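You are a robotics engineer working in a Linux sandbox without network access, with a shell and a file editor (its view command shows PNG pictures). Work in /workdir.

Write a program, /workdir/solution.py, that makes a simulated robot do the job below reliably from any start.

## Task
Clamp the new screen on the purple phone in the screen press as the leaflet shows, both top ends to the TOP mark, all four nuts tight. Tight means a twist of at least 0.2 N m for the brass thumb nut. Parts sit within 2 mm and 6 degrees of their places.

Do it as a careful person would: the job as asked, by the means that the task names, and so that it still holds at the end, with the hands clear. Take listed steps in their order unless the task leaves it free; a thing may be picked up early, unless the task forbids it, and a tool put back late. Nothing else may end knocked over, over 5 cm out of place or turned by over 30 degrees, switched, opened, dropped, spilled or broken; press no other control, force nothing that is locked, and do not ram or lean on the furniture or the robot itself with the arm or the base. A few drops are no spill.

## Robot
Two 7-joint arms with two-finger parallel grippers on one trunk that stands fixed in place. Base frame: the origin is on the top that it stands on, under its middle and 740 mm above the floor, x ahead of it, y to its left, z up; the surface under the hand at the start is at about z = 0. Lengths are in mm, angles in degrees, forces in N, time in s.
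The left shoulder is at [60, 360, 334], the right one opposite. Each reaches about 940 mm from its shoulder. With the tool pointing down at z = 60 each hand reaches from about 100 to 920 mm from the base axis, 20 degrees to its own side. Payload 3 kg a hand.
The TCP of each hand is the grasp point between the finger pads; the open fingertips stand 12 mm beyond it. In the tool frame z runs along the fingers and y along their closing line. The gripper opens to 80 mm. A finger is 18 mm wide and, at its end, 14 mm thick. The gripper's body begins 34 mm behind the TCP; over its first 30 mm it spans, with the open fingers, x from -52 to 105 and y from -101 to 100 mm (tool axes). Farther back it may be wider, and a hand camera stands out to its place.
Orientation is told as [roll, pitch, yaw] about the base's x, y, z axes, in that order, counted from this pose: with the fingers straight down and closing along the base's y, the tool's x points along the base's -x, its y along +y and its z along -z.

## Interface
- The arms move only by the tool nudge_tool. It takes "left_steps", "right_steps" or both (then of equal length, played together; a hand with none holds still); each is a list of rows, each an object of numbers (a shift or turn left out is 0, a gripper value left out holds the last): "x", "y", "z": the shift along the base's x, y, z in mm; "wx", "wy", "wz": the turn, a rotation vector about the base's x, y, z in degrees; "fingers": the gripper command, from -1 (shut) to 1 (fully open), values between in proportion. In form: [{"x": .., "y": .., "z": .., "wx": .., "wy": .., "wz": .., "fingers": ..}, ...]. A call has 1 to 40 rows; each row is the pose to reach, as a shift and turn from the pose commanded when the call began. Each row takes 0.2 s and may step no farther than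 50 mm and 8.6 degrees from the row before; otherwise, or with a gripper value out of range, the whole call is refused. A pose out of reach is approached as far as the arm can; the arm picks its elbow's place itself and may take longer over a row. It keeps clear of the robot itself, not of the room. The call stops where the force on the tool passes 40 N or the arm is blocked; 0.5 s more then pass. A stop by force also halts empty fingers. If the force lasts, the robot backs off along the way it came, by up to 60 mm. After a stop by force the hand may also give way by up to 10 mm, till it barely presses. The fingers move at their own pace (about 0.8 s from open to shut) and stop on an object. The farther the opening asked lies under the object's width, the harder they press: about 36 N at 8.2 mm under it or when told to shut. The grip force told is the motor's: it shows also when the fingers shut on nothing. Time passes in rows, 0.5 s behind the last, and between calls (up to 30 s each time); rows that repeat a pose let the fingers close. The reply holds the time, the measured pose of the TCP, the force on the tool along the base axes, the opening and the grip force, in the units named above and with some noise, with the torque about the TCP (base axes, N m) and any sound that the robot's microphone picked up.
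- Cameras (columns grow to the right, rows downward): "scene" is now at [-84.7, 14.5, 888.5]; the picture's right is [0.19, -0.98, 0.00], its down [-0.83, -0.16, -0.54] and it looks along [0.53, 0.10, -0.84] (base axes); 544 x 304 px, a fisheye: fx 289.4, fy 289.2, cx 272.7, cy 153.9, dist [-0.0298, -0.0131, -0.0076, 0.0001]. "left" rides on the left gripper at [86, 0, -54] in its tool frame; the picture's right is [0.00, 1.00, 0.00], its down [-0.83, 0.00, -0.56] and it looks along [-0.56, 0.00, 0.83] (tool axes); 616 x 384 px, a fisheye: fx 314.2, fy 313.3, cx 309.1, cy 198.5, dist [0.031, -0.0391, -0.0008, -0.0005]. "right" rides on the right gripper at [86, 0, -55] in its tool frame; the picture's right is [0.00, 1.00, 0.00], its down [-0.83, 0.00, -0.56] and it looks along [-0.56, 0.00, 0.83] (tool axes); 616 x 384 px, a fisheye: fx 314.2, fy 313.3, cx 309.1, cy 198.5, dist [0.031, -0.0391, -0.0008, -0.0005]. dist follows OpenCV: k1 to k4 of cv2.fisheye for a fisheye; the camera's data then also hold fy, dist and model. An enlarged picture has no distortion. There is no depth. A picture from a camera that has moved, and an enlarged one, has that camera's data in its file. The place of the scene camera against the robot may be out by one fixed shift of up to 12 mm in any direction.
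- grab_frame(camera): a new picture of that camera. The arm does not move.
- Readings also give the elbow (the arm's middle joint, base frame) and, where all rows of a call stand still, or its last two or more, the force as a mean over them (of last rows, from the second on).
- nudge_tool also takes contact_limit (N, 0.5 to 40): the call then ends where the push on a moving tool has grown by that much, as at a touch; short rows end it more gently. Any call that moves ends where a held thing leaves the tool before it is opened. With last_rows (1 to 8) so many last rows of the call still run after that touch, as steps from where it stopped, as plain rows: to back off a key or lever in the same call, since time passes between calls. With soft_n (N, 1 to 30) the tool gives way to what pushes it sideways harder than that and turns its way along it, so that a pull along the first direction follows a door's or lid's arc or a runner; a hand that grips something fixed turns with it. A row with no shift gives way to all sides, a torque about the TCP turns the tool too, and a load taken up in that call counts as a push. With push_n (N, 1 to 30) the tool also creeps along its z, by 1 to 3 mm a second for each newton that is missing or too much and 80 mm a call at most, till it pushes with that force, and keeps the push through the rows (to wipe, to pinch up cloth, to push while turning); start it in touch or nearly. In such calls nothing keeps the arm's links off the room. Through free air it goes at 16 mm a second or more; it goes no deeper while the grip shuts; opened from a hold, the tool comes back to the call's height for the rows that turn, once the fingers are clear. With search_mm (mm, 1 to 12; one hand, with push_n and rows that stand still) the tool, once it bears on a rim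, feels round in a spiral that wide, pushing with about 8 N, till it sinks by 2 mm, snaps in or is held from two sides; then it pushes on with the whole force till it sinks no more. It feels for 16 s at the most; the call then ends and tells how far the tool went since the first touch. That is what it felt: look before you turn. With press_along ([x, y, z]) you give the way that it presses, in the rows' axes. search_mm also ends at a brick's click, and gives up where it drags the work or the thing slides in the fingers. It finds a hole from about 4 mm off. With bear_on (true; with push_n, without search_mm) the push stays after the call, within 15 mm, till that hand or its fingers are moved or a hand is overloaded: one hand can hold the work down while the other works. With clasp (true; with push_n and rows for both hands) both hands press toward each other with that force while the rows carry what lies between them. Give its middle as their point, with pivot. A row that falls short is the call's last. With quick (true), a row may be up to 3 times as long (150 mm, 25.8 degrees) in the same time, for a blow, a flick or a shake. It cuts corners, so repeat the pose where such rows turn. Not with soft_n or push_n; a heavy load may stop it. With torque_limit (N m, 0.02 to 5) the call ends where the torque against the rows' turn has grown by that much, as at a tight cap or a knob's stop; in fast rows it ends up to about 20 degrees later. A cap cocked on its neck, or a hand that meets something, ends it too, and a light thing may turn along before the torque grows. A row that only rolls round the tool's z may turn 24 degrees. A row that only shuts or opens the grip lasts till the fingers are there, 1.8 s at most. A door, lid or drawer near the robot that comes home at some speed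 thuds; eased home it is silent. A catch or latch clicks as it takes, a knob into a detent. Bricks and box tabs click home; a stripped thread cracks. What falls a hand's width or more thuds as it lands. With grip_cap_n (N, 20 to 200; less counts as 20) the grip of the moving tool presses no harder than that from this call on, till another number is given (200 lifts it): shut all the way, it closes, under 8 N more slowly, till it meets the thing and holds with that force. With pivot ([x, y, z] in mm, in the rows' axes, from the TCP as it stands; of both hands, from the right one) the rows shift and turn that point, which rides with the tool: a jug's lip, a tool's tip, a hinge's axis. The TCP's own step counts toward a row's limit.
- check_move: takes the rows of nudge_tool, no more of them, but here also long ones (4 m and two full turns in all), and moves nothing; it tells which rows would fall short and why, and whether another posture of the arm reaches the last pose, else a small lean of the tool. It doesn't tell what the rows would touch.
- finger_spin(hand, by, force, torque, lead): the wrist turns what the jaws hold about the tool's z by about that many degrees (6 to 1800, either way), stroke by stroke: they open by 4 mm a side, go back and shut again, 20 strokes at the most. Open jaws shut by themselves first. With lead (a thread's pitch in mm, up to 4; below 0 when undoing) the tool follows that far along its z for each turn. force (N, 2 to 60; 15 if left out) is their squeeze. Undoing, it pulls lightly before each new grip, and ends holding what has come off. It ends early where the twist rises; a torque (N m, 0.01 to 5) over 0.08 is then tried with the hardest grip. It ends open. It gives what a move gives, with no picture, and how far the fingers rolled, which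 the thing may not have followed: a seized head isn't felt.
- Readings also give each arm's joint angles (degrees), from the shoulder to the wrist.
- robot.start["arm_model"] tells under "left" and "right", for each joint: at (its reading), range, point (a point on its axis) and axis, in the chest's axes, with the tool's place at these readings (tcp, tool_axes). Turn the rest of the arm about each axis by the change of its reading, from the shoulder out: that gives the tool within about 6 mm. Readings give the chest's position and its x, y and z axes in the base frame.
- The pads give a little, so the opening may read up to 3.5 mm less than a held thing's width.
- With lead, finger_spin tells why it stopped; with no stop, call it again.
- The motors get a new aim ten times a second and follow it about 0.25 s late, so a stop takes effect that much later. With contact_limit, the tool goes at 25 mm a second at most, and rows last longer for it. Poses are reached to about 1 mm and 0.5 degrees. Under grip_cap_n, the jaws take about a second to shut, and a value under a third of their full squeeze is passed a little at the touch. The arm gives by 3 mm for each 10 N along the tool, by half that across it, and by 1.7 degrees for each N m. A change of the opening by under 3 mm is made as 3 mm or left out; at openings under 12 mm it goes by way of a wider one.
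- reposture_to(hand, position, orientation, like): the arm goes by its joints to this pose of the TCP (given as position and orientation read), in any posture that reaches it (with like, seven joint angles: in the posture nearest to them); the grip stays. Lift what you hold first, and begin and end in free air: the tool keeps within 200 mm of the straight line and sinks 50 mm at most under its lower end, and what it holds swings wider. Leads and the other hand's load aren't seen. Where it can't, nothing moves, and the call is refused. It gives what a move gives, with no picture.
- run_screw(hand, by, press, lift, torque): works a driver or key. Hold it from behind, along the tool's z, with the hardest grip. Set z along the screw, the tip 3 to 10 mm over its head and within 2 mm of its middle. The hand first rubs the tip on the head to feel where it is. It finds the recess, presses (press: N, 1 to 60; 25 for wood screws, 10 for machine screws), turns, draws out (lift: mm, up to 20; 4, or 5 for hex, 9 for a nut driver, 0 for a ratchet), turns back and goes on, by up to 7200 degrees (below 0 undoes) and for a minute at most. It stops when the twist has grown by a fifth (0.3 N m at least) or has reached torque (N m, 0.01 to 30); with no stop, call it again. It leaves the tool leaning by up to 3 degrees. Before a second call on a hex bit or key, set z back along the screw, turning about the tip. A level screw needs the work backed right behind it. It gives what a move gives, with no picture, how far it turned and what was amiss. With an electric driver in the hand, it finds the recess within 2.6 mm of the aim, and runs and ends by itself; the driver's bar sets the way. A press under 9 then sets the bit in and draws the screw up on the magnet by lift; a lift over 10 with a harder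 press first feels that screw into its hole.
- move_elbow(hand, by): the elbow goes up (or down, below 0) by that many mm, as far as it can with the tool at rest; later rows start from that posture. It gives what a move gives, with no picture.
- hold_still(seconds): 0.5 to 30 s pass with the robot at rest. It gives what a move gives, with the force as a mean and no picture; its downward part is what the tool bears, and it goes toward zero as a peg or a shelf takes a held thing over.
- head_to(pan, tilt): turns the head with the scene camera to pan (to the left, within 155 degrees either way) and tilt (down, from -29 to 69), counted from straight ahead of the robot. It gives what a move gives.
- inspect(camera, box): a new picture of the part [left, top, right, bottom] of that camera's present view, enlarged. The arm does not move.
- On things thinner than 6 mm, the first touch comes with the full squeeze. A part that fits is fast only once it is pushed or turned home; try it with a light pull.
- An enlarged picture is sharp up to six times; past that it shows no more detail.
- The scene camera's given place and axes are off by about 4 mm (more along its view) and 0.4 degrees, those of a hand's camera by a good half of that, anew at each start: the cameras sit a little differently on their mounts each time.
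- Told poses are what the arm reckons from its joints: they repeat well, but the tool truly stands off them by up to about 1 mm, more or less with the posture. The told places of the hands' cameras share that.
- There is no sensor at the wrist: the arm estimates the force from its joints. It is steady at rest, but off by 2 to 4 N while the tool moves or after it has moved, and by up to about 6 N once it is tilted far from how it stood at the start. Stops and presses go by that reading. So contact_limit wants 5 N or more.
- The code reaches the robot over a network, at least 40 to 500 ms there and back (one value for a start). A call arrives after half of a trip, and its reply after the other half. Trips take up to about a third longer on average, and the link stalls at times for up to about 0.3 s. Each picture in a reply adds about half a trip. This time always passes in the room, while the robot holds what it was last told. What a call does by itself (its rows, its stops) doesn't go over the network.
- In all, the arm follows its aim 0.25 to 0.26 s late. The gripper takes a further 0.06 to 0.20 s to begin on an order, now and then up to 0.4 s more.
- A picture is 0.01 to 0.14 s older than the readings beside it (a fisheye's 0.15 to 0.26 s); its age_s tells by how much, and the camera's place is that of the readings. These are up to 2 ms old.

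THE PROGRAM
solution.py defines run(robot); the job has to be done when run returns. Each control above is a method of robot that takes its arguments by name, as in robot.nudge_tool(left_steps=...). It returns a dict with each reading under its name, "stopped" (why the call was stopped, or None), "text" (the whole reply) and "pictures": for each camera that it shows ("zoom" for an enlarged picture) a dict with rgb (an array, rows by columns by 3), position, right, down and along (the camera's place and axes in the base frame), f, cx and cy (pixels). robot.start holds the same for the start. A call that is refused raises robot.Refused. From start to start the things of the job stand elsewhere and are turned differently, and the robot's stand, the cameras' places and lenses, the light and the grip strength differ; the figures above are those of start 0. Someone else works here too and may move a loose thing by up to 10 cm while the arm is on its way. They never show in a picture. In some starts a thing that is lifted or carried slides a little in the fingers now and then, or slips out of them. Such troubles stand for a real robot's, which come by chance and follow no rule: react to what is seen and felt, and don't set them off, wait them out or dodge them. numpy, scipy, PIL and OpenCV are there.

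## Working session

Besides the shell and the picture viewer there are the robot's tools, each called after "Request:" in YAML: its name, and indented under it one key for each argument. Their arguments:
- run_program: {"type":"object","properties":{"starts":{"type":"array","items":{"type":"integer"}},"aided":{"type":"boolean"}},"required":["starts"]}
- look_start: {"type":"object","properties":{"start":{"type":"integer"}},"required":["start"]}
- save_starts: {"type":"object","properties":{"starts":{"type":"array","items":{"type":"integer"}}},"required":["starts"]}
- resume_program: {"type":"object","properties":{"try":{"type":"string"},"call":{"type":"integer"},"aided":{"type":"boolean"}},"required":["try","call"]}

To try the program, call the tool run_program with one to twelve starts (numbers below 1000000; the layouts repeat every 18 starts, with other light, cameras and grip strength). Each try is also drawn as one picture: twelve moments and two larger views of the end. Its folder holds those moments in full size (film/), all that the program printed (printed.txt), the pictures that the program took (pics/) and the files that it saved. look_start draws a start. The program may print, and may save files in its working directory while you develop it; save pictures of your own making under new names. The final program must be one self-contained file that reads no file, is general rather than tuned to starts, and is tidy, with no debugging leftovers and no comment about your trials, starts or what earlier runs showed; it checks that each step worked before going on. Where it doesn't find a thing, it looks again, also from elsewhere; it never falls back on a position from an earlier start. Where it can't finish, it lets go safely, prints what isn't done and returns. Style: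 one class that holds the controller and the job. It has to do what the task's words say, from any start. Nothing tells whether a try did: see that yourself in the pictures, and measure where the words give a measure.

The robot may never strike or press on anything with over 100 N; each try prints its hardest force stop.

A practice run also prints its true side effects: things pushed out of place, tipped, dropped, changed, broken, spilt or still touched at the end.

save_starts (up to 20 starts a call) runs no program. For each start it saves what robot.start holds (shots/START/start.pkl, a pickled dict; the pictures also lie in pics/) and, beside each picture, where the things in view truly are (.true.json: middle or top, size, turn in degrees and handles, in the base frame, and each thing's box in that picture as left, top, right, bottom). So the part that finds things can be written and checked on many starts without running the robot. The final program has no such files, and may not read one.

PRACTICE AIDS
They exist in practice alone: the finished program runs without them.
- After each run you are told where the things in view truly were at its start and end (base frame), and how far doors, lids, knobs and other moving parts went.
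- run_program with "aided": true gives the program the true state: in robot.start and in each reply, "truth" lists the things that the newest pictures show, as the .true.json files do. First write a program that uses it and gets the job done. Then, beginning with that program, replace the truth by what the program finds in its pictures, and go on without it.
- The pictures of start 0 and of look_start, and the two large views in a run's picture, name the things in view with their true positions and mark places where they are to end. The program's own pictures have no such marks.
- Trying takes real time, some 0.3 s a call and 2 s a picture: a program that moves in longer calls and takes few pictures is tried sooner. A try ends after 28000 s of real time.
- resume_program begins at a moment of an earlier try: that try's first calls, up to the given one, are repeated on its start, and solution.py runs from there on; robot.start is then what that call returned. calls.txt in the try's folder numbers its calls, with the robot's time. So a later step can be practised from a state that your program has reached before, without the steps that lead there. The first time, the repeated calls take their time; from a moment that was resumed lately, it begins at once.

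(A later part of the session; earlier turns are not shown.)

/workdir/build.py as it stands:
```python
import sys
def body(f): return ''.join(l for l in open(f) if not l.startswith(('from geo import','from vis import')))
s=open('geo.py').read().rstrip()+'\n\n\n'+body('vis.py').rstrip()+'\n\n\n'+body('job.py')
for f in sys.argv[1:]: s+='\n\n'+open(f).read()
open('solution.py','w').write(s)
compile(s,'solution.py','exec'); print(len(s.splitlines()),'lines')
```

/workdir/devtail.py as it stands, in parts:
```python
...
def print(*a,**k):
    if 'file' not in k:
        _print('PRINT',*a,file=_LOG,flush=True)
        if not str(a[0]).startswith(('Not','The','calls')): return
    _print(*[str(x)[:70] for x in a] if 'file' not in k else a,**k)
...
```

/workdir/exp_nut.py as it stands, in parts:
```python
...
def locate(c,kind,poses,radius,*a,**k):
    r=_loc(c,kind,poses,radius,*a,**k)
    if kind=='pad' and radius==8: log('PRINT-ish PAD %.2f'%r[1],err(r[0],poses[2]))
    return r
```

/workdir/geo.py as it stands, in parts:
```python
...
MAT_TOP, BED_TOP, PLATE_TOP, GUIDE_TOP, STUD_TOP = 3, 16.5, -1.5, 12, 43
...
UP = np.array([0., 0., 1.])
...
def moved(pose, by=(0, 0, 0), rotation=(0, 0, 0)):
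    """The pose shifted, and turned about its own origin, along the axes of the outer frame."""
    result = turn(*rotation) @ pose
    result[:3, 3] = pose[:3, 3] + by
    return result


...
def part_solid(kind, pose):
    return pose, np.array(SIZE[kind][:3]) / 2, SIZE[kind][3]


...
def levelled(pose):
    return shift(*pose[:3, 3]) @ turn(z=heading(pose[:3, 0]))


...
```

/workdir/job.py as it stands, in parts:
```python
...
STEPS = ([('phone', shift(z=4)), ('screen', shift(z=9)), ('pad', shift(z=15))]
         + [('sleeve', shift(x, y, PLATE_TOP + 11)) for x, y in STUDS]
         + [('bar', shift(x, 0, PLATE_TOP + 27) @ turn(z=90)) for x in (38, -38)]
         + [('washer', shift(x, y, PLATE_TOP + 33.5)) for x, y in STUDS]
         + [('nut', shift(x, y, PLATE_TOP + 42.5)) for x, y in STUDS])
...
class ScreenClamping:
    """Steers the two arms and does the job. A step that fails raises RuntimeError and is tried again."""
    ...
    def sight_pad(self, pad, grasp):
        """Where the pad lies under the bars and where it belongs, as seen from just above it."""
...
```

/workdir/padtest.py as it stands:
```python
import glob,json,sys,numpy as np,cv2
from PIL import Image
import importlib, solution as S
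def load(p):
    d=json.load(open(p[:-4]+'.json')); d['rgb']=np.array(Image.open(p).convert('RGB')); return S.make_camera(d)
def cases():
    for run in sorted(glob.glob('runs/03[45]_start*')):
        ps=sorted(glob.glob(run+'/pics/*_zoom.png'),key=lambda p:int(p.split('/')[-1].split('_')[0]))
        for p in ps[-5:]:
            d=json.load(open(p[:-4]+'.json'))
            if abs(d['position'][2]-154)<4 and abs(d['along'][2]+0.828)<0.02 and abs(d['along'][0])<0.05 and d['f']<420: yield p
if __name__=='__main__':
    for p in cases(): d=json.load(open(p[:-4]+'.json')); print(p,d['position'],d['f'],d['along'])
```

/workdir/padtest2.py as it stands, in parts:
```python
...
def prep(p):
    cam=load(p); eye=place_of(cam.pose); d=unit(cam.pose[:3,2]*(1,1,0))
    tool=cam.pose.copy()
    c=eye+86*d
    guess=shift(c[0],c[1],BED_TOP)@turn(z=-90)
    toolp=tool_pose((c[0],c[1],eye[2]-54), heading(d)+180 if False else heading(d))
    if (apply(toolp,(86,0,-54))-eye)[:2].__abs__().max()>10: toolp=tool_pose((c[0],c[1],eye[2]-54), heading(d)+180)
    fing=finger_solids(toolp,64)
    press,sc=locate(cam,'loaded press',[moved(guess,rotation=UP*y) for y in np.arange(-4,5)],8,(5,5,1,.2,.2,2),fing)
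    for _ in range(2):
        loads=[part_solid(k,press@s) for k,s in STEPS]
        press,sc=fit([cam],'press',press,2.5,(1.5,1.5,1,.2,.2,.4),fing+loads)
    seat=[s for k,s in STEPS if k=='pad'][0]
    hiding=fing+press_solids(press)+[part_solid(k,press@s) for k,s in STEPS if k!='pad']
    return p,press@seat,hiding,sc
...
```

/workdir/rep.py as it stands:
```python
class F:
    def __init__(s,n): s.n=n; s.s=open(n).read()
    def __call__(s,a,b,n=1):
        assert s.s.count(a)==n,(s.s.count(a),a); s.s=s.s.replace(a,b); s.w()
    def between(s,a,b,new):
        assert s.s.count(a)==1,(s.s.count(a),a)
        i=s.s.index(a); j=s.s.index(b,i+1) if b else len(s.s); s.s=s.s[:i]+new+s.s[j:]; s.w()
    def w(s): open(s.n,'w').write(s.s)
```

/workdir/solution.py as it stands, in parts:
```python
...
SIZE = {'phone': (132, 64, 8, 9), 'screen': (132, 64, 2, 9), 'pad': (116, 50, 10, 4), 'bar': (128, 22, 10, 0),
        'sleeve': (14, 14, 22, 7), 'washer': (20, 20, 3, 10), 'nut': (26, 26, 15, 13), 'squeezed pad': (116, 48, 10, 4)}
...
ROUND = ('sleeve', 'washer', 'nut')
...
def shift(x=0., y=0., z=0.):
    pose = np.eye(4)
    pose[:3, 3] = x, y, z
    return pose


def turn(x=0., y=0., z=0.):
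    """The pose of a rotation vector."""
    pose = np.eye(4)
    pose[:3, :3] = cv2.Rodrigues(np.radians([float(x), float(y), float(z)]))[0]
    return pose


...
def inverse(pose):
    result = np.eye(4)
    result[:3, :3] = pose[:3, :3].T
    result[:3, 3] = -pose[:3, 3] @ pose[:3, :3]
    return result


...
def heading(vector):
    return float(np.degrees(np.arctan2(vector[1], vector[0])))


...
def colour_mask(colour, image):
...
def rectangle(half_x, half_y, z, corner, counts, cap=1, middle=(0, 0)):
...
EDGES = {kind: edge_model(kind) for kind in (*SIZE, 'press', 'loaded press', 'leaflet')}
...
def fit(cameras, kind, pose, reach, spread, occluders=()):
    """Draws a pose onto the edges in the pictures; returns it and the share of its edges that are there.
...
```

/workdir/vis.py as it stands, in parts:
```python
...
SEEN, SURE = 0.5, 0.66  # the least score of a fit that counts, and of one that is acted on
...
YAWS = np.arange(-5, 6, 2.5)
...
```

```bash
cd /workdir && sed -i "s/8,(5,5,1,.2,.2,2),fing)/8,(5,5,4,1.5,1.5,2),fing)/; s/for _ in range(2):/for _ in range(3):/; s/press,2.5,(1.5,1.5,1,.2,.2,.4),fing+loads)/press,2.5,(3,3,3,1,1,1),fing+loads)/" padtest2.py && python padtest2.py | cut -c1-140 && cat > padtest3.py <<'E'
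from padtest import *
from solution import *
import solution as S, pickle
def outline():
    length,width,height,corner=SIZE['pad']
    lower,upper=(rectangle(length/2,width/2,z,corner+1,(20,16),0) for z in (-height/2,height/2))
    upper[:,2]*=-1
    return np.concatenate([lower,upper]),[]
S.EDGES['pad outline']=outline()
def stencil(camera,colour):
    mask=cv2.GaussianBlur(colour_mask(colour,camera.image).astype(np.float32),(0,0),1)
    return SimpleNamespace(**{**vars(camera),'image':np.dstack([100*mask]*3)})
tiles=[]
for p,target,hiding,sc in pickle.load(open('/tmp/pads.pkl','rb')):
    cam=load(p); st=stencil(cam,'yellow'); out=[]
    for dx,dy in((0,0),(-3,1),(3,-1)):
        pose,score=fit([st],'pad outline',target@shift(dx,dy),8,(5,5,.3,.2,.2,3),hiding)
        e=inverse(target)@pose; out.append('%.2f %5.1f %5.1f %5.1f|'%(score,*e[:2,3],heading(e[:3,0])))
    pose,score=fit([cam],'pad',pose,0.8,(1,1,.3,.2,.2,1),hiding)
    e=inverse(target)@pose; out.append(' fine %.2f %5.1f %5.1f %5.1f'%(score,*e[:2,3],heading(e[:3,0])))
    print(p[5:-9],'press %.2f'%sc,' '.join(out))
    im=cv2.imread(p); m=st.image[...,0]>50
    im[m^cv2.erode(m.astype(np.uint8),np.ones((3,3))).astype(bool)]=(255,0,255)
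    tiles.append(im[150:270,210:430])
while len(tiles)%6: tiles.append(tiles[0]*0)
cv2.imwrite('/tmp/padm.png',np.vstack([np.hstack(tiles[i:i+6]) for i in range(0,len(tiles),6)]))
E
python padtest3.py
```

```text
034_start721/pics/147 press 0.93 0.94 [2.7 2.3] | 0.61  -4.2 0.64  -2.2 0.76   0.4 0.94   2.7 0.94   2.7
034_start721/pics/156 press 0.92 0.94 [0.1 1.2] | 0.66  -3.7 0.85  -2.0 0.94   0.1 0.73   2.4 0.73   2.4
034_start762/pics/178 press 0.89 0.96 [-0.8  2.5] | 0.72  -2.9 0.96  -0.8 0.96  -0.8 0.83   1.0 0.71   4.3
034_start762/pics/187 press 0.88 0.97 [-0.5  0.2] | 0.77  -2.6 0.77  -2.5 0.97  -0.5 0.82   1.4 0.72   4.4
034_start850/pics/134 press 0.93 0.95 [0.5 2.4] | 0.66  -3.4 0.83  -1.7 0.95   0.5 0.69   3.0 0.69   3.0
034_start850/pics/143 press 0.94 0.95 [-0.5 -0.3] | 0.87  -2.7 0.87  -2.7 0.95  -0.5 0.73   1.9 0.47   3.4
034_start851/pics/133 press 0.91 0.94 [0.1 2.3] | 0.69  -3.1 0.85  -1.6 0.94   0.1 0.73   2.2 0.73   2.2
034_start851/pics/142 press 0.91 0.93 [1.2 0.8] | 0.56  -4.6 0.81  -0.6 0.81  -0.6 0.93   1.2 0.62   3.3
034_start852/pics/191 press 0.90 0.98 [-2.3  1.3] | 0.98  -2.3 0.98  -2.3 0.88  -0.3 0.76   1.7 0.63   4.0
034_start852/pics/200 press 0.88 0.96 [-0.2  0.6] | 0.77  -2.4 0.77  -2.4 0.96  -0.2 0.84   1.7 0.72   4.1
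034_start853/pics/129 press 0.88 0.91 [ 2.9 -1.4] | 0.61  -2.9 0.69  -1.0 0.79   0.6 0.90   2.9 0.90   2.9
034_start853/pics/138 press 0.86 0.90 [0.6 0.1] | 0.62  -2.9 0.73  -1.5 0.90   0.6 0.90   0.7 0.72   2.9
034_start854/pics/112 press 0.89 0.92 [ 1.7 -0.4] | 0.46  -3.9 0.77  -0.5 0.77  -0.5 0.92   1.7 0.78   4.3
034_start854/pics/122 press 0.93 0.95 [ 0.2 -0. ] | 0.58  -3.3 0.77  -2.2 0.95   0.2 0.84   2.1 0.83   3.9
034_start855/pics/113 press 0.97 0.97 [-2.7  0.9] | 0.97  -2.7 0.97  -2.7 0.87  -0.5 0.81   1.5 0.74   4.0
034_start855/pics/123 press 0.98 0.95 [ 0.  -0.7] | 0.77  -2.3 0.77  -2.2 0.95   0.0 0.96   2.0 0.77   4.4
035_start1012/pics/696 press 0.86 0.92 [0.3 0.6] | 0.77  -3.0 0.76  -1.8 0.92   0.3 0.83   2.1 0.72   3.9
035_start1032/pics/674 press 0.92 0.94 [0.3 0.6] | 0.74  -3.6 0.82  -1.8 0.94   0.3 0.76   2.7 0.80   3.9
035_start1051/pics/617 press 0.55 0.65 [-3.5 -1.8] | 0.65  -3.4 0.49  -1.8 0.54   0.1 0.45   2.2 0.48   4.7
035_start1070/pics/574 press 0.70 0.86 [-2.8 -0.4] | 0.74  -3.9 0.86  -2.8 0.86  -0.6 0.66   1.5 0.63   4.2
035_start1070/pics/582 press 0.45 0.70 [-7.2  1.4] | 0.65  -5.0 0.63  -3.0 0.61  -0.2 0.58   2.7 0.69   4.0
035_start1092/pics/704 press 0.89 0.91 [0.5 0.2] | 0.76  -3.0 0.76  -1.7 0.91   0.5 0.80   2.3 0.78   3.9
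035_start1115/pics/621 press 0.63 0.78 [ 0.1 -4. ] | 0.70  -3.2 0.63  -2.1 0.81   0.1 0.74   2.0 0.59   4.0
035_start1130/pics/650 press 0.88 0.93 [-0.4  0.5] | 0.77  -3.9 0.78  -1.2 0.93  -0.4 0.90   1.8 0.78   4.0
035_start1139/pics/776 press 0.72 0.87 [0.1 0.4] | 0.81  -3.0 0.91  -2.1 0.87   0.1 0.76   2.7 0.66   4.7
035_start1162/pics/624 press 0.88 0.95 [-0.  -0.2] | 0.74  -4.2 0.81  -2.4 0.95  -0.0 0.81   2.7 0.71   4.2
035_start1181/pics/639 press 0.50 0.68 [-3.5 -1.8] | 0.68  -3.5 0.54  -1.2 0.46   0.9 0.53   2.0 0.65   4.1
035_start1190/pics/638 press 0.81 0.89 [-1.8  0.1] | 0.71  -2.7 0.88  -1.8 0.84   0.1 0.66   2.5 0.65   4.4
035_start1221/pics/580 press 0.86 0.81 [-0.5  0.3] | 0.60  -4.0 0.73  -2.4 0.81  -0.5 0.62   1.1 0.61   3.6
034_start721/pics/147 press 0.93 0.84   1.7   2.8   1.8| 0.84   1.7   2.8   1.8| 0.84   1.8   2.8   1.8|  fine 0.63   1.4   2.3   1.7
034_start721/pics/156 press 0.92 0.78  -1.0   1.7   0.3| 0.77  -1.0   1.7   0.3| 0.77  -1.0   1.7   0.3|  fine 0.57  -1.0   1.1  -0.0
034_start762/pics/178 press 0.89 0.64   0.1   2.5  -3.4| 0.64   0.1   2.5  -3.3| 0.64   0.1   2.5  -3.4|  fine 0.96  -0.7   2.5  -2.6
034_start762/pics/187 press 0.88 0.61   0.4   0.2  -1.0| 0.61   0.4   0.3  -1.1| 0.62   0.4   0.2  -1.0|  fine 0.98  -0.5   0.2  -0.2
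034_start850/pics/134 press 0.93 0.81  -0.3   3.0  -1.3| 0.81  -0.3   3.0  -1.3| 0.81  -0.3   3.0  -1.3|  fine 0.94   0.5   2.5  -1.8
034_start850/pics/143 press 0.94 0.71  -1.6   0.0   0.9| 0.71  -1.7   0.0   0.8| 0.71  -1.6   0.0   0.9|  fine 0.87  -2.6  -0.3   0.0
034_start851/pics/133 press 0.91 0.68  -1.0   2.6   0.1| 0.68  -1.0   2.6   0.1| 0.68  -1.0   2.6   0.1|  fine 0.84  -1.6   2.3  -0.9
034_start851/pics/142 press 0.91 0.68   0.1   1.0   1.4| 0.67   0.1   1.1   1.4| 0.68   0.1   1.0   1.4|  fine 0.80  -0.6   0.8   0.4
034_start852/pics/191 press 0.90 0.60  -1.1   1.4  -1.2| 0.61  -1.1   1.4  -1.1| 0.60  -1.1   1.3  -1.2|  fine 0.87  -0.3   1.3  -0.1
034_start852/pics/200 press 0.88 0.59   0.7   0.9  -0.9| 0.59   0.7   0.9  -0.9| 0.59   0.8   0.8  -0.9|  fine 0.95  -0.2   0.6   0.0
034_start853/pics/129 press 0.88 0.73   1.8  -0.7  -0.8| 0.73   1.8  -0.7  -0.8| 0.72   1.8  -0.7  -0.8|  fine 0.64   1.1  -1.3  -1.4
034_start853/pics/138 press 0.86 0.66  -0.2   0.6   1.1| 0.66  -0.2   0.7   1.0| 0.66  -0.2   0.6   1.1|  fine 0.89   0.6   0.2   0.1
034_start854/pics/112 press 0.89 0.58   1.9  -0.9  -0.8| 0.59   1.8  -0.9  -0.8| 0.59   1.9  -0.9  -0.8|  fine 0.90   1.8  -0.4  -1.7
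034_start854/pics/122 press 0.93 0.56   1.0   0.3  -1.6| 0.56   1.0   0.3  -1.6| 0.56   1.0   0.3  -1.6|  fine 0.94   0.2  -0.0  -0.5
034_start855/pics/113 press 0.97 0.72  -1.8   0.8  -2.1| 0.72  -1.8   0.8  -2.1| 0.72  -1.8   0.8  -2.1|  fine 0.95  -2.6   0.9  -1.2
034_start855/pics/123 press 0.98 0.72   0.7  -0.7  -0.7| 0.72   0.7  -0.7  -0.7| 0.72   0.7  -0.7  -0.7|  fine 0.95   0.1  -0.7   0.0
035_start1012/pics/696 press 0.86 0.63   1.0   1.1  -1.2| 0.63   1.0   1.1  -1.2| 0.64   1.0   1.1  -1.2|  fine 0.91   0.3   0.7  -0.1
035_start1032/pics/674 press 0.92 0.69  -1.1   1.1   0.7| 0.67  -1.1   1.1   0.6| 0.69  -1.1   1.1   0.7|  fine 0.82  -1.8   0.6   0.2
035_start1051/pics/617 press 0.55 0.55  -4.9   0.9   0.9| 0.55  -4.9   0.9   0.9| 0.23   3.0  -2.0  -1.1|  fine 0.43   4.0  -1.8  -0.5
035_start1070/pics/574 press 0.70 0.57  -1.6   0.1  -0.9| 0.58  -1.6   0.0  -1.3| 0.57  -1.6   0.1  -0.9|  fine 0.88  -0.7  -0.4  -0.0
035_start1070/pics/582 press 0.45 0.47  -5.7   1.6  -2.6| 0.48  -5.7   1.6  -2.7| 0.29   3.3   1.0  -0.1|  fine 0.55   3.2   1.3  -0.7
035_start1092/pics/704 press 0.89 0.54   1.2   0.1  -0.4| 0.58   1.2   0.6  -0.9| 0.54   1.2   0.1  -0.3|  fine 0.90   0.5   0.3   0.1
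035_start1115/pics/621 press 0.63 0.49   1.0  -3.4  -1.5| 0.49   1.0  -3.4  -1.5| 0.47   1.0  -3.6  -1.4|  fine 0.79   0.1  -3.9  -0.5
035_start1130/pics/650 press 0.88 0.64   0.5   0.8  -1.1| 0.64   0.5   0.8  -1.1| 0.65   0.5   0.8  -1.1|  fine 0.92  -0.3   0.5  -0.3
035_start1139/pics/776 press 0.72 0.63  -1.1   0.9  -1.3| 0.63  -1.1   0.9  -1.3| 0.62  -1.1   0.8  -1.3|  fine 0.92  -2.1   0.5  -0.4
035_start1162/pics/624 press 0.88 0.57  -1.3   0.5   0.6| 0.56  -1.3   0.5   0.5| 0.57  -1.3   0.5   0.8|  fine 0.64  -1.2  -0.1   0.4
035_start1181/pics/639 press 0.50 0.32  -4.8  -0.2  -2.7| 0.34  -4.8  -0.2  -2.6| 0.26   3.1  -0.6  -1.0|  fine 0.49   3.4   0.1  -0.7
035_start1190/pics/638 press 0.81 0.69  -1.1   0.1  -0.6| 0.69  -1.1   0.1  -0.6| 0.69  -1.1   0.1  -0.6|  fine 0.90  -1.7   0.1  -0.1
035_start1221/pics/580 press 0.86 0.71  -1.6   1.0   1.2| 0.70  -1.6   1.0   1.2| 0.71  -1.6   1.0   1.3|  fine 0.71  -2.4   0.4   0.4
```

View /tmp/padm.png

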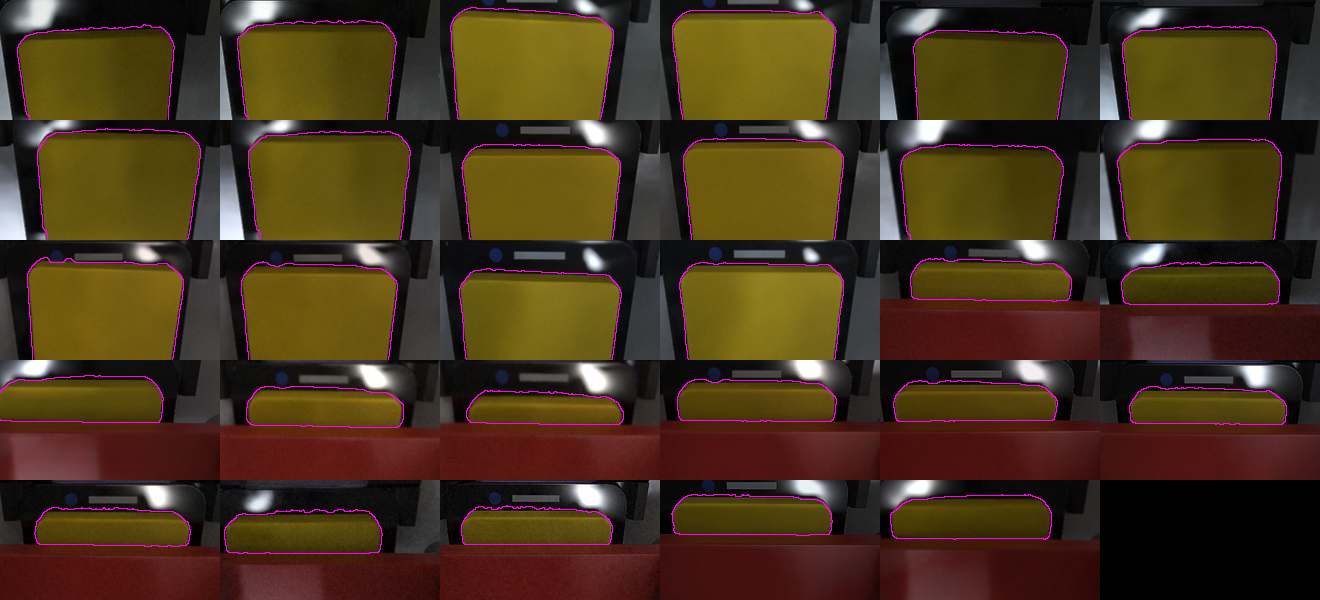

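```bash
cd /workdir && python - <<'E'
import re
s=open('padtest2.py').read()
a=s.index("    press,sc=locate"); b=s.index("    seat=[s for")
s=s[:a]+'''    press,sc=locate(cam,'loaded press',[moved(guess,rotation=UP*y) for y in np.arange(-4,5)],8,(5,5,4,1.5,1.5,2),fing)
    bare='034' in p
    def go(press):
        for _ in range(2):
            loads=[part_solid(k,press@s) for k,s in STEPS if not bare or k in('phone','screen','pad')]
            press,sc=fit([cam],'press',press,2.5,(3,3,3,.6,.6,1),fing+loads)
        return press,sc
    press,sc=go(press)
    if sc<0.8:
        base=levelled(press); base[:3,3]=c[0],c[1],BED_TOP
        press,sc=max((go(shift(dx,dy,dz)@base) for dx in(-3,0,3) for dy in (-3,0,3) for dz in (-3,0,3)),key=lambda r:r[1])
'''+s[b:]
s=s.replace("for k,s in STEPS if k!='pad']","for k,s in STEPS if k!='pad' and (not bare or k in('phone','screen'))]")
open('padtest2.py','w').write(s)
s=open('padtest3.py').read()
s=s.replace("rectangle(length/2,width/2,z,corner+1,(20,16),0)","rectangle(length/2+0.9,width/2+0.5,z,corner+2,(20,16),0)")
s=s.replace("((0,0),(-3,1),(3,-1))","((-6,2),(6,-3),(0,0))").replace("target@shift(dx,dy),8,","target@shift(dx,dy),10,")
open('padtest3.py','w').write(s)
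E
python padtest2.py | cut -c1-140 | grep 035; python padtest3.py
```

```text
035_start1012/pics/696 press 0.86 0.92 [0.3 0.6] | 0.77  -3.0 0.76  -1.8 0.92   0.3 0.83   2.1 0.72   3.9
035_start1032/pics/674 press 0.92 0.94 [0.3 0.6] | 0.74  -3.6 0.83  -1.9 0.94   0.3 0.75   2.7 0.80   3.9
035_start1051/pics/617 press 0.90 0.95 [-0.4  0.6] | 0.70  -4.0 0.83  -2.3 0.95  -0.4 0.75   1.8 0.76   3.1
035_start1070/pics/574 press 0.81 0.84 [-0.6 -0.3] | 0.63  -4.3 0.70  -1.6 0.84  -0.6 0.83   1.6 0.69   3.9
035_start1070/pics/582 press 0.82 0.71 [-1.   0.1] | 0.85  -3.2 0.72  -1.0 0.71  -1.0 0.71   1.1 0.63   3.6
035_start1092/pics/704 press 0.89 0.91 [0.5 0.2] | 0.76  -3.0 0.76  -1.7 0.91   0.5 0.80   2.3 0.78   3.9
035_start1115/pics/621 press 0.89 0.90 [1.1 0.6] | 0.78  -2.2 0.78  -2.2 0.78   0.3 0.90   1.1 0.86   3.0
035_start1130/pics/650 press 0.88 0.93 [-0.4  0.5] | 0.77  -3.9 0.78  -1.2 0.93  -0.4 0.89   1.8 0.78   4.0
035_start1139/pics/776 press 0.84 0.92 [-0.7  0.4] | 0.66  -4.3 0.76  -1.6 0.92  -0.7 0.88   1.6 0.78   4.1
035_start1162/pics/624 press 0.89 0.95 [-0.  -0.2] | 0.75  -4.1 0.81  -2.4 0.95  -0.0 0.81   2.7 0.70   4.2
035_start1181/pics/639 press 0.67 0.90 [0.2 1.7] | 0.83  -3.2 0.79  -2.1 0.90   0.2 0.90   2.4 0.80   4.9
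035_start1190/pics/638 press 0.80 0.89 [-1.8  0.1] | 0.71  -2.6 0.88  -1.8 0.84   0.1 0.66   2.6 0.65   4.4
035_start1221/pics/580 press 0.87 0.81 [-0.5  0.3] | 0.60  -3.9 0.73  -2.5 0.81  -0.5 0.62   1.1 0.60   3.5
034_start721/pics/147 press 0.81 0.60   2.4   2.5   1.9| 0.61   2.5   2.5   1.9| 0.61   2.5   2.5   1.9|  fine 0.94   2.6   2.2   1.6
034_start721/pics/156 press 0.81 0.64  -0.4   1.3   0.2| 0.65  -0.3   1.4   0.2| 0.64  -0.4   1.3   0.2|  fine 0.95  -0.1   1.1  -0.1
034_start762/pics/178 press 0.82 0.73  -0.8   2.4  -2.3| 0.73  -0.7   2.3  -2.3| 0.73  -0.8   2.4  -2.3|  fine 0.95  -0.9   2.4  -2.5
034_start762/pics/187 press 0.83 0.71  -0.5   0.0   0.0| 0.71  -0.5   0.0   0.1| 0.71  -0.5   0.0   0.0|  fine 0.97  -0.6   0.1  -0.0
034_start850/pics/134 press 0.79 0.68   0.4   2.6  -1.6| 0.68   0.5   2.6  -1.6| 0.68   0.4   2.6  -1.6|  fine 0.96   0.4   2.4  -2.0
034_start850/pics/143 press 0.81 0.76  -1.1  -0.1   0.1| 0.76  -1.1  -0.1   0.1| 0.76  -1.1  -0.1   0.1|  fine 0.96  -0.6  -0.4  -0.1
034_start851/pics/133 press 0.80 0.70  -0.9   2.6  -0.8| 0.70  -0.9   2.6  -0.8| 0.70  -0.9   2.6  -0.8|  fine 0.92  -0.5   2.3  -1.0
034_start851/pics/142 press 0.81 0.70   0.4   0.9   0.4| 0.71   0.4   0.9   0.4| 0.71   0.4   0.9   0.4|  fine 0.94   0.8   0.7   0.2
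034_start852/pics/191 press 0.87 0.75  -1.7   1.3   0.1| 0.75  -1.7   1.3   0.1| 0.75  -1.7   1.3   0.1|  fine 0.96  -2.3   1.3   0.1
034_start852/pics/200 press 0.86 0.74  -0.0   0.5   0.2| 0.74  -0.0   0.5   0.2| 0.74  -0.0   0.5   0.2|  fine 0.97  -0.3   0.5   0.2
034_start853/pics/129 press 0.74 0.63   2.5  -1.0  -1.4| 0.65   2.6  -1.0  -1.4| 0.64   2.5  -1.0  -1.4|  fine 0.89   2.7  -1.5  -1.6
034_start853/pics/138 press 0.74 0.61   0.1   0.5   0.1| 0.62   0.2   0.5   0.1| 0.62   0.1   0.5   0.1|  fine 0.89   0.3   0.1  -0.2
034_start854/pics/112 press 0.81 0.58   0.9  -0.5  -1.7| 0.58   1.0  -0.5  -1.7| 0.58   1.0  -0.5  -1.7|  fine 0.94   1.5  -0.5  -1.8
034_start854/pics/122 press 0.82 0.65   0.1  -0.0  -0.5| 0.66   0.1  -0.1  -0.5| 0.65   0.1  -0.1  -0.5|  fine 0.95   0.0  -0.1  -0.3
034_start855/pics/113 press 0.86 0.73  -2.7   0.8  -0.9| 0.73  -2.6   0.8  -0.9| 0.73  -2.7   0.8  -0.9|  fine 0.97  -2.8   0.8  -1.0
034_start855/pics/123 press 0.88 0.71  -0.3  -0.8   0.2| 0.71  -0.3  -0.8   0.2| 0.71  -0.3  -0.8   0.2|  fine 0.96  -0.2  -0.8   0.2
035_start1012/pics/696 press 0.86 0.71   0.1   0.8  -0.2| 0.72   0.2   0.8  -0.2| 0.71   0.2   0.8  -0.2|  fine 0.92   0.3   0.6   0.1
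035_start1032/pics/674 press 0.92 0.69  -0.2   0.8   0.4| 0.68  -0.2   0.8   0.5| 0.69  -0.2   0.8   0.4|  fine 0.94   0.3   0.6   0.2
035_start1051/pics/617 press 0.90 0.61  -0.8   0.8   0.3| 0.61  -0.7   0.8   0.4| 0.62  -0.8   0.8   0.4|  fine 0.95  -0.4   0.6   0.2
035_start1070/pics/574 press 0.81 0.68  -0.4  -0.0  -0.6| 0.69  -0.3  -0.1  -0.6| 0.68  -0.3  -0.0  -0.6|  fine 0.83  -0.5  -0.2  -0.2
035_start1070/pics/582 press 0.82 0.47  -2.8   0.3  -1.2| 0.33   5.9   0.1   0.2| 0.47  -2.8   0.2  -1.0|  fine 0.85  -3.2   0.2  -0.5
035_start1092/pics/704 press 0.89 0.78   0.3   0.4  -0.1| 0.79   0.3   0.3  -0.1| 0.78   0.3   0.3  -0.1|  fine 0.91   0.5   0.2   0.1
035_start1115/pics/621 press 0.89 0.63 -12.1   0.5   0.4| 0.71   1.1   0.6   0.1| 0.71   1.1   0.6   0.1|  fine 0.90   1.1   0.6   0.0
035_start1130/pics/650 press 0.88 0.77  -0.4   0.5  -0.3| 0.78  -0.3   0.5  -0.3| 0.77  -0.4   0.5  -0.3|  fine 0.93  -0.4   0.5  -0.1
035_start1139/pics/776 press 0.84 0.75  -0.5   0.5  -0.4| 0.76  -0.5   0.5  -0.4| 0.75  -0.5   0.5  -0.4|  fine 0.92  -0.7   0.4  -0.2
035_start1162/pics/624 press 0.89 0.63  -0.5   0.3   0.7| 0.64  -0.4   0.3   0.8| 0.63  -0.5   0.3   0.7|  fine 0.95  -0.0  -0.1   0.3
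035_start1181/pics/639 press 0.67 0.71   0.2   1.7  -1.6| 0.71   0.3   1.6  -1.5| 0.71   0.2   1.7  -1.5|  fine 0.90   0.2   1.7  -1.6
035_start1190/pics/638 press 0.80 0.58  -2.0  -0.0  -0.4| 0.48   6.0   0.0   0.0| 0.61  -2.0  -0.0  -0.4|  fine 0.89  -1.8   0.0  -0.1
035_start1221/pics/580 press 0.87 0.64  -0.7   0.6   0.8| 0.65  -0.7   0.6   0.8| 0.65  -0.7   0.6   0.8|  fine 0.80  -0.5   0.4   0.3
```

```bash
cd /workdir && python - <<'E'
from rep import F
F('vis.py')('''    length, width, height, corner = SIZE[kind]
    top = height / 2
    if kind in ROUND:
''','''    if kind == 'pad outline':  # only the edges that bound it in a picture, widened by its faint mirror image in the screen
        lower, upper = (rectangle(58.9, 25.5, z, 6, (20, 16), 0) for z in (-5, 5))
        upper[:, 2] *= -1
        return np.concatenate([lower, upper]), []
    length, width, height, corner = SIZE[kind]
    top = height / 2
    if kind in ROUND:
''')
F('vis.py')("(*SIZE, 'press', 'loaded press', 'leaflet')","(*SIZE, 'pad outline', 'press', 'loaded press', 'leaflet')")
F('vis.py')('''

COLOUR = {''','''

def stencil(camera, colour):
    """The picture reduced to where it has a colour."""
    mask = cv2.GaussianBlur(colour_mask(colour, camera.image).astype(np.float32), (0, 0), 1)
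    return SimpleNamespace(**{**vars(camera), 'image': np.dstack([100 * mask] * 3)})


COLOUR = {''')
F('job.py')('''        pose, score = locate(camera, 'pad', [target @ turn(z=yaw) for yaw in YAWS], 8, (3, 3, .3, .2, .2, 2), hiding)
        if score < SEEN:
''','''        # The one end that shows has several edges close together; its coloured outline tells which is which.
        pose, _ = fit([stencil(camera, 'yellow')], 'pad outline', target, 8, (5, 5, .3, .2, .2, 3), hiding)
        pose, score = fit([camera], 'pad', pose, 0.8, (1, 1, .3, .2, .2, 1), hiding)
        if score < SEEN:
''')
E
python build.py && diff bak6/solution.py solution.py; cat > padtest4.py <<'E'
from padtest import *
from solution import *
import solution as S, pickle
from types import SimpleNamespace as NS
for p,target,hiding,sc in pickle.load(open('/tmp/pads.pkl','rb')):
    cam=load(p); out=[]
    for off in (shift(),shift(4,0),shift(-4,0),shift(0,4)@turn(z=3),shift(3,-3)@turn(z=-4)):
        me=NS(press=np.eye(4),travel=lambda *a,**k:None,look_ahead=lambda:cam,sight_press=lambda c:target@off,tool=lambda:shift(z=900),opening=lambda:60,things=lambda pad:hiding)
        pose,_=ScreenClamping.sight_pad(me,NS(pose=np.eye(4)),np.eye(4))
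        e=inverse(target)@pose; out.append('%5.1f %5.1f %5.1f|'%(*e[:2,3],heading(e[:3,0])))
    print(p[5:-9],' '.join(out))
E
python padtest4.py; grep -n "YAWS" solution.py | head
```

```text
1947 lines
285a286,291
> def stencil(camera, colour):
>     """The picture reduced to where it has a colour."""
>     mask = cv2.GaussianBlur(colour_mask(colour, camera.image).astype(np.float32), (0, 0), 1)
>     return SimpleNamespace(**{**vars(camera), 'image': np.dstack([100 * mask] * 3)})
> 
> 
333a340,343
>     if kind == 'pad outline':  # only the edges that bound it in a picture, widened by its faint mirror image in the screen
>         lower, upper = (rectangle(58.9, 25.5, z, 6, (20, 16), 0) for z in (-5, 5))
>         upper[:, 2] *= -1
>         return np.concatenate([lower, upper]), []
351c361
< EDGES = {kind: edge_model(kind) for kind in (*SIZE, 'press', 'loaded press', 'leaflet')}
---
> EDGES = {kind: edge_model(kind) for kind in (*SIZE, 'pad outline', 'press', 'loaded press', 'leaflet')}
1824c1834,1836
<         pose, score = locate(camera, 'pad', [target @ turn(z=yaw) for yaw in YAWS], 8, (3, 3, .3, .2, .2, 2), hiding)
---
>         # The one end that shows has several edges close together; its coloured outline tells which is which.
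>         pose, _ = fit([stencil(camera, 'yellow')], 'pad outline', target, 8, (5, 5, .3, .2, .2, 3), hiding)
>         pose, score = fit([camera], 'pad', pose, 0.8, (1, 1, .3, .2, .2, 1), hiding)
034_start721/pics/147   2.6   2.2   1.6|   2.6   2.2   1.6|   2.6   2.2   1.6|   2.6   2.2   1.6|   2.6   2.2   1.6|
034_start721/pics/156  -0.1   1.1  -0.1|  -0.1   1.1  -0.1|  -0.1   1.1  -0.1|  -0.1   1.1  -0.1|  -0.1   1.1  -0.1|
034_start762/pics/178  -0.9   2.4  -2.5|  -0.9   2.4  -2.5|  -0.9   2.4  -2.5|  -0.9   2.4  -2.5|  -0.9   2.4  -2.5|
034_start762/pics/187  -0.6   0.1  -0.0|  -0.6   0.1  -0.0|  -0.6   0.1  -0.0|  -0.6   0.1  -0.0|  -0.6   0.1  -0.0|
034_start850/pics/134   0.4   2.4  -2.0|   0.4   2.4  -2.0|   0.4   2.4  -2.0|   0.4   2.4  -2.0|   0.4   2.4  -2.0|
034_start850/pics/143  -0.6  -0.4  -0.1|  -0.6  -0.4  -0.1|  -0.6  -0.4  -0.1|  -0.6  -0.4  -0.1|  -0.6  -0.4  -0.1|
034_start851/pics/133  -0.5   2.3  -1.0|  -0.5   2.3  -1.0|  -0.5   2.3  -1.0|  -0.5   2.3  -1.0|  -0.5   2.3  -1.0|
034_start851/pics/142   0.8   0.7   0.2|   0.8   0.7   0.2|   0.8   0.7   0.2|   0.8   0.7   0.2|   0.8   0.7   0.2|
034_start852/pics/191  -2.3   1.3   0.1|  -2.3   1.3   0.1|  -2.3   1.3   0.1|  -2.3   1.3   0.1|  -2.3   1.3   0.1|
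034_start852/pics/200  -0.3   0.5   0.2|  -0.3   0.5   0.2|  -0.3   0.5   0.2|  -0.3   0.5   0.2|  -0.3   0.5   0.2|
034_start853/pics/129   2.7  -1.4  -1.6|   2.7  -1.4  -1.6|   2.7  -1.5  -1.6|   2.7  -1.5  -1.6|   2.7  -1.5  -1.6|
034_start853/pics/138   0.3   0.1  -0.2|   0.3   0.1  -0.2|   0.2   0.1  -0.2|   0.2   0.1  -0.2|   0.3   0.1  -0.2|
034_start854/pics/112   1.6  -0.5  -1.8|   1.6  -0.5  -1.8|   1.6  -0.5  -1.8|   1.6  -0.5  -1.8|   1.5  -0.5  -1.8|
034_start854/pics/122   0.0  -0.1  -0.3|   0.0  -0.1  -0.3|   0.0  -0.1  -0.3|   0.0  -0.1  -0.3|   0.0  -0.1  -0.3|
034_start855/pics/113  -2.8   0.8  -1.0|  -2.8   0.8  -1.0|  -2.8   0.8  -1.0|  -2.8   0.8  -1.0|  -2.8   0.8  -1.0|
034_start855/pics/123  -0.2  -0.8   0.2|  -0.2  -0.8   0.2|  -0.2  -0.8   0.2|  -0.2  -0.8   0.2|  -0.2  -0.8   0.2|
035_start1012/pics/696   0.3   0.6   0.1|   0.3   0.6   0.1|   0.3   0.6   0.1|   0.3   0.6   0.1|   0.3   0.6   0.1|
035_start1032/pics/674   0.3   0.6   0.2|   0.3   0.6   0.2|   0.3   0.6   0.2|   0.3   0.6   0.2|   0.3   0.6   0.2|
035_start1051/pics/617  -0.4   0.6   0.2|  -0.4   0.6   0.2|  -0.4   0.6   0.2|  -0.4   0.6   0.2|  -0.4   0.6   0.2|
035_start1070/pics/574  -0.5  -0.2  -0.2|  -0.5  -0.2  -0.2|  -0.5  -0.2  -0.2|  -0.5  -0.2  -0.1|  -0.5  -0.2  -0.2|
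035_start1070/pics/582  -3.2   0.2  -0.5|   3.7   0.1  -0.1|  -3.2   0.2  -0.5|  -3.2   0.1  -0.2|  -3.2   0.2  -0.7|
035_start1092/pics/704   0.5   0.2   0.1|   0.5   0.2   0.1|   0.5   0.2   0.1|   0.5   0.2   0.1|   0.5   0.2   0.1|
035_start1115/pics/621   1.1   0.6   0.0|   1.1   0.6   0.0|   1.1   0.6   0.0|   1.1   0.6   0.1|   1.1   0.6   0.0|
035_start1130/pics/650  -0.4   0.5  -0.1|  -0.4   0.5  -0.1|  -0.4   0.5  -0.1|  -0.4   0.5  -0.1|  -0.4   0.5  -0.1|
035_start1139/pics/776  -0.7   0.4  -0.2|  -0.7   0.4  -0.2|  -0.7   0.4  -0.2|  -0.7   0.4  -0.2|  -0.7   0.4  -0.2|
035_start1162/pics/624  -0.0  -0.1   0.3|  -0.0  -0.1   0.4|  -0.0  -0.1   0.3|  -0.0  -0.1   0.4|  -0.0  -0.1   0.3|
035_start1181/pics/639   0.2   1.7  -1.6|   0.2   1.7  -1.6|   0.2   1.7  -1.6|   0.2   1.7  -1.6|   0.2   1.7  -1.6|
035_start1190/pics/638  -1.8   0.0  -0.1|  -1.8   0.0  -0.1|  -1.8   0.0  -0.1|  -1.8   0.0  -0.1|  -1.8   0.0  -0.1|
035_start1221/pics/580  -0.5   0.4   0.3|  -0.5   0.4   0.3|  -0.5   0.4   0.3|  -0.5   0.4   0.3|  -0.5   0.3   0.3|
296:YAWS = np.arange(-5, 6, 2.5)
618:        yaws = yaw + 90 * (sides[1] > sides[0]) + YAWS
1228:                        hits.append(find_part(camera, kind, place, 10, heading(part.pose[:3, 0]) + YAWS, floors(place), occluders))
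```

```bash
cd /workdir && sed -i "s/'pad outline', target, 8, /'pad outline', target, 10, /" job.py && python build.py && python padtest4.py | awk '{print}' | cut -c1-130 | grep 035 && python - <<'E'
import glob,cv2,numpy as np
from padtest import cases
ps=[p for p in cases() if '035' in p and '574' not in p]
T=[]
for p in ps:
    im=cv2.imread(p)[110:500,50:570]; im=cv2.resize(im,(390,292),interpolation=cv2.INTER_AREA)
    cv2.putText(im,p.split('/')[1][9:],(4,16),0,0.55,(255,255,255),2); T.append(im)
cv2.imwrite('/tmp/ends.png',np.vstack([np.hstack(T[i:i+4]) for i in range(0,12,4)]))
E
```

```text
1947 lines
035_start1012/pics/696   0.3   0.6   0.1|   0.3   0.6   0.1|   0.3   0.6   0.1|   0.3   0.6   0.1|   0.3   0.6   0.1|
035_start1032/pics/674   0.3   0.6   0.2|   0.3   0.6   0.2|   0.3   0.6   0.2|   0.3   0.6   0.2|   0.3   0.6   0.2|
035_start1051/pics/617  -0.4   0.6   0.2|  -0.4   0.6   0.2|  -0.4   0.6   0.2|  -0.4   0.6   0.2|  -0.4   0.6   0.2|
035_start1070/pics/574  -0.5  -0.2  -0.2|  -0.5  -0.2  -0.2|  -0.5  -0.2  -0.2|  -0.5  -0.2  -0.1|  -0.5  -0.2  -0.2|
035_start1070/pics/582  -3.2   0.2  -0.5|  -3.2   0.2  -0.4|  -3.2   0.2  -0.5|  -3.2   0.1  -0.2|  -3.2   0.2  -0.6|
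035_start1092/pics/704   0.5   0.2   0.1|   0.5   0.2   0.1|   0.5   0.2   0.1|   0.5   0.2   0.1|   0.5   0.2   0.1|
035_start1115/pics/621   1.1   0.6   0.0|   1.1   0.6   0.0|   1.1   0.6   0.0|   1.1   0.6   0.1|   1.1   0.6   0.0|
035_start1130/pics/650  -0.4   0.5  -0.1|  -0.4   0.5  -0.1|  -0.4   0.5  -0.1|  -0.4   0.5  -0.1|  -0.4   0.5  -0.2|
035_start1139/pics/776  -0.7   0.4  -0.2|  -0.7   0.4  -0.2|  -0.7   0.4  -0.2|  -0.7   0.4  -0.2|  -0.7   0.4  -0.2|
035_start1162/pics/624  -0.0  -0.1   0.3|  -0.0  -0.1   0.4|  -0.0  -0.1   0.3|  -0.0  -0.1   0.4|  -0.0  -0.1   0.3|
035_start1181/pics/639   0.2   1.7  -1.6|   0.2   1.7  -1.6|   0.2   1.7  -1.6|   0.2   1.7  -1.6|   0.2   1.7  -1.6|
035_start1190/pics/638  -1.8   0.0  -0.1|  -1.8   0.0  -0.1|  -1.8   0.0  -0.1|  -1.8   0.0  -0.1|  -1.8   0.0  -0.2|
035_start1221/pics/580  -0.5   0.4   0.3|  -0.5   0.4   0.3|  -0.5   0.3   0.3|  -0.5   0.4   0.3|  -0.5   0.4   0.3|
```

View /tmp/ends.png

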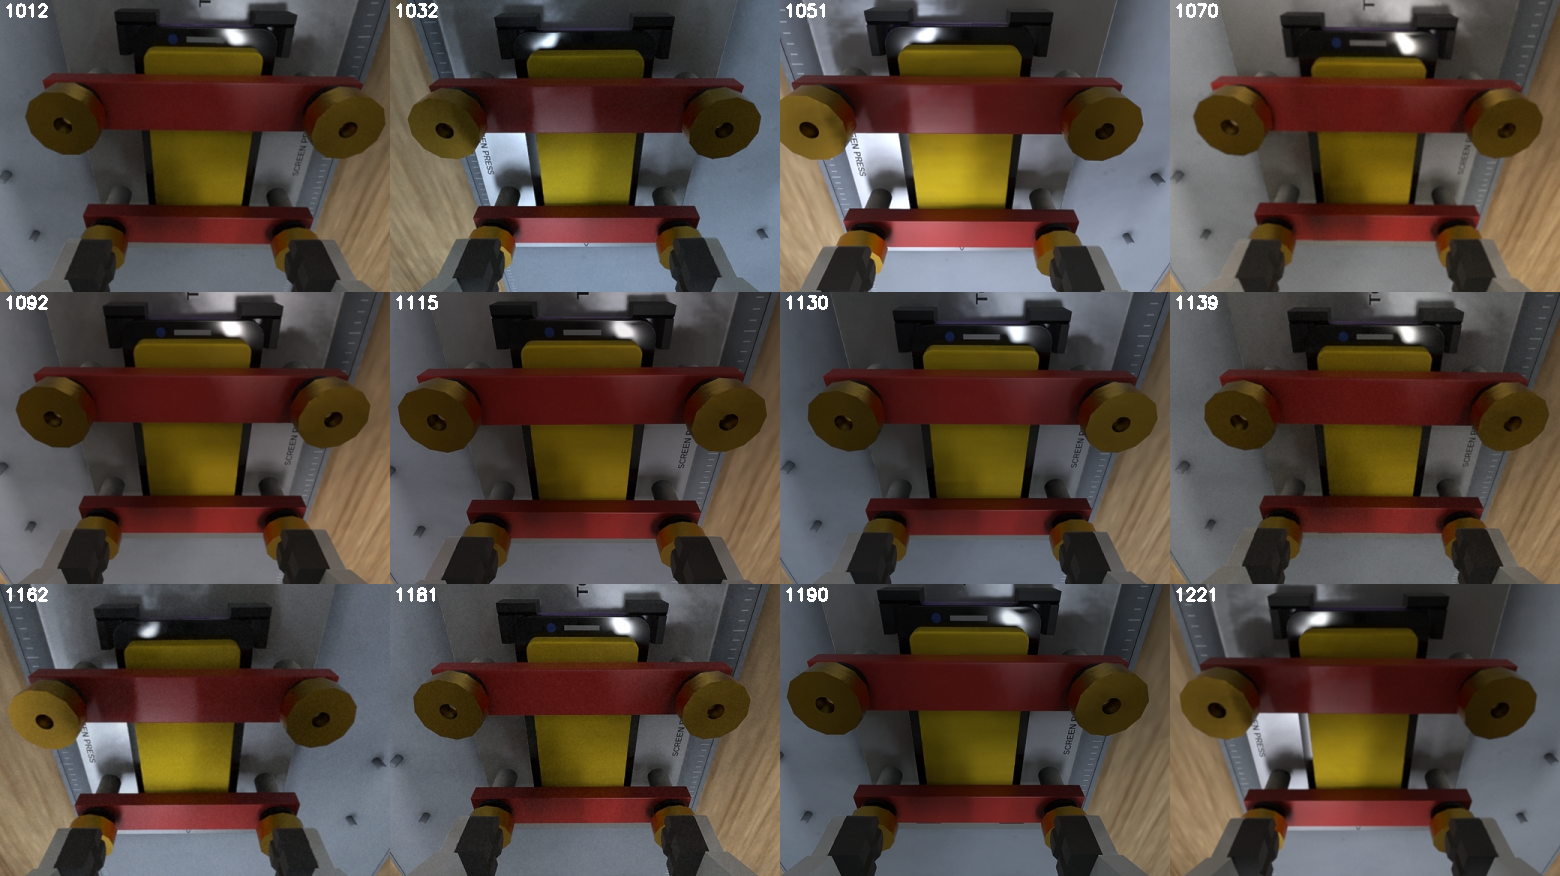

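```bash
cd /workdir && python -c "import solution" && tail -4 solution.py && grep -c "truth\|pickle\|open(" solution.py; mkdir -p bak7 && cp geo.py vis.py job.py solution.py bak7/
```

```text
def run(robot):
    ScreenClamping(robot).run()
0
```

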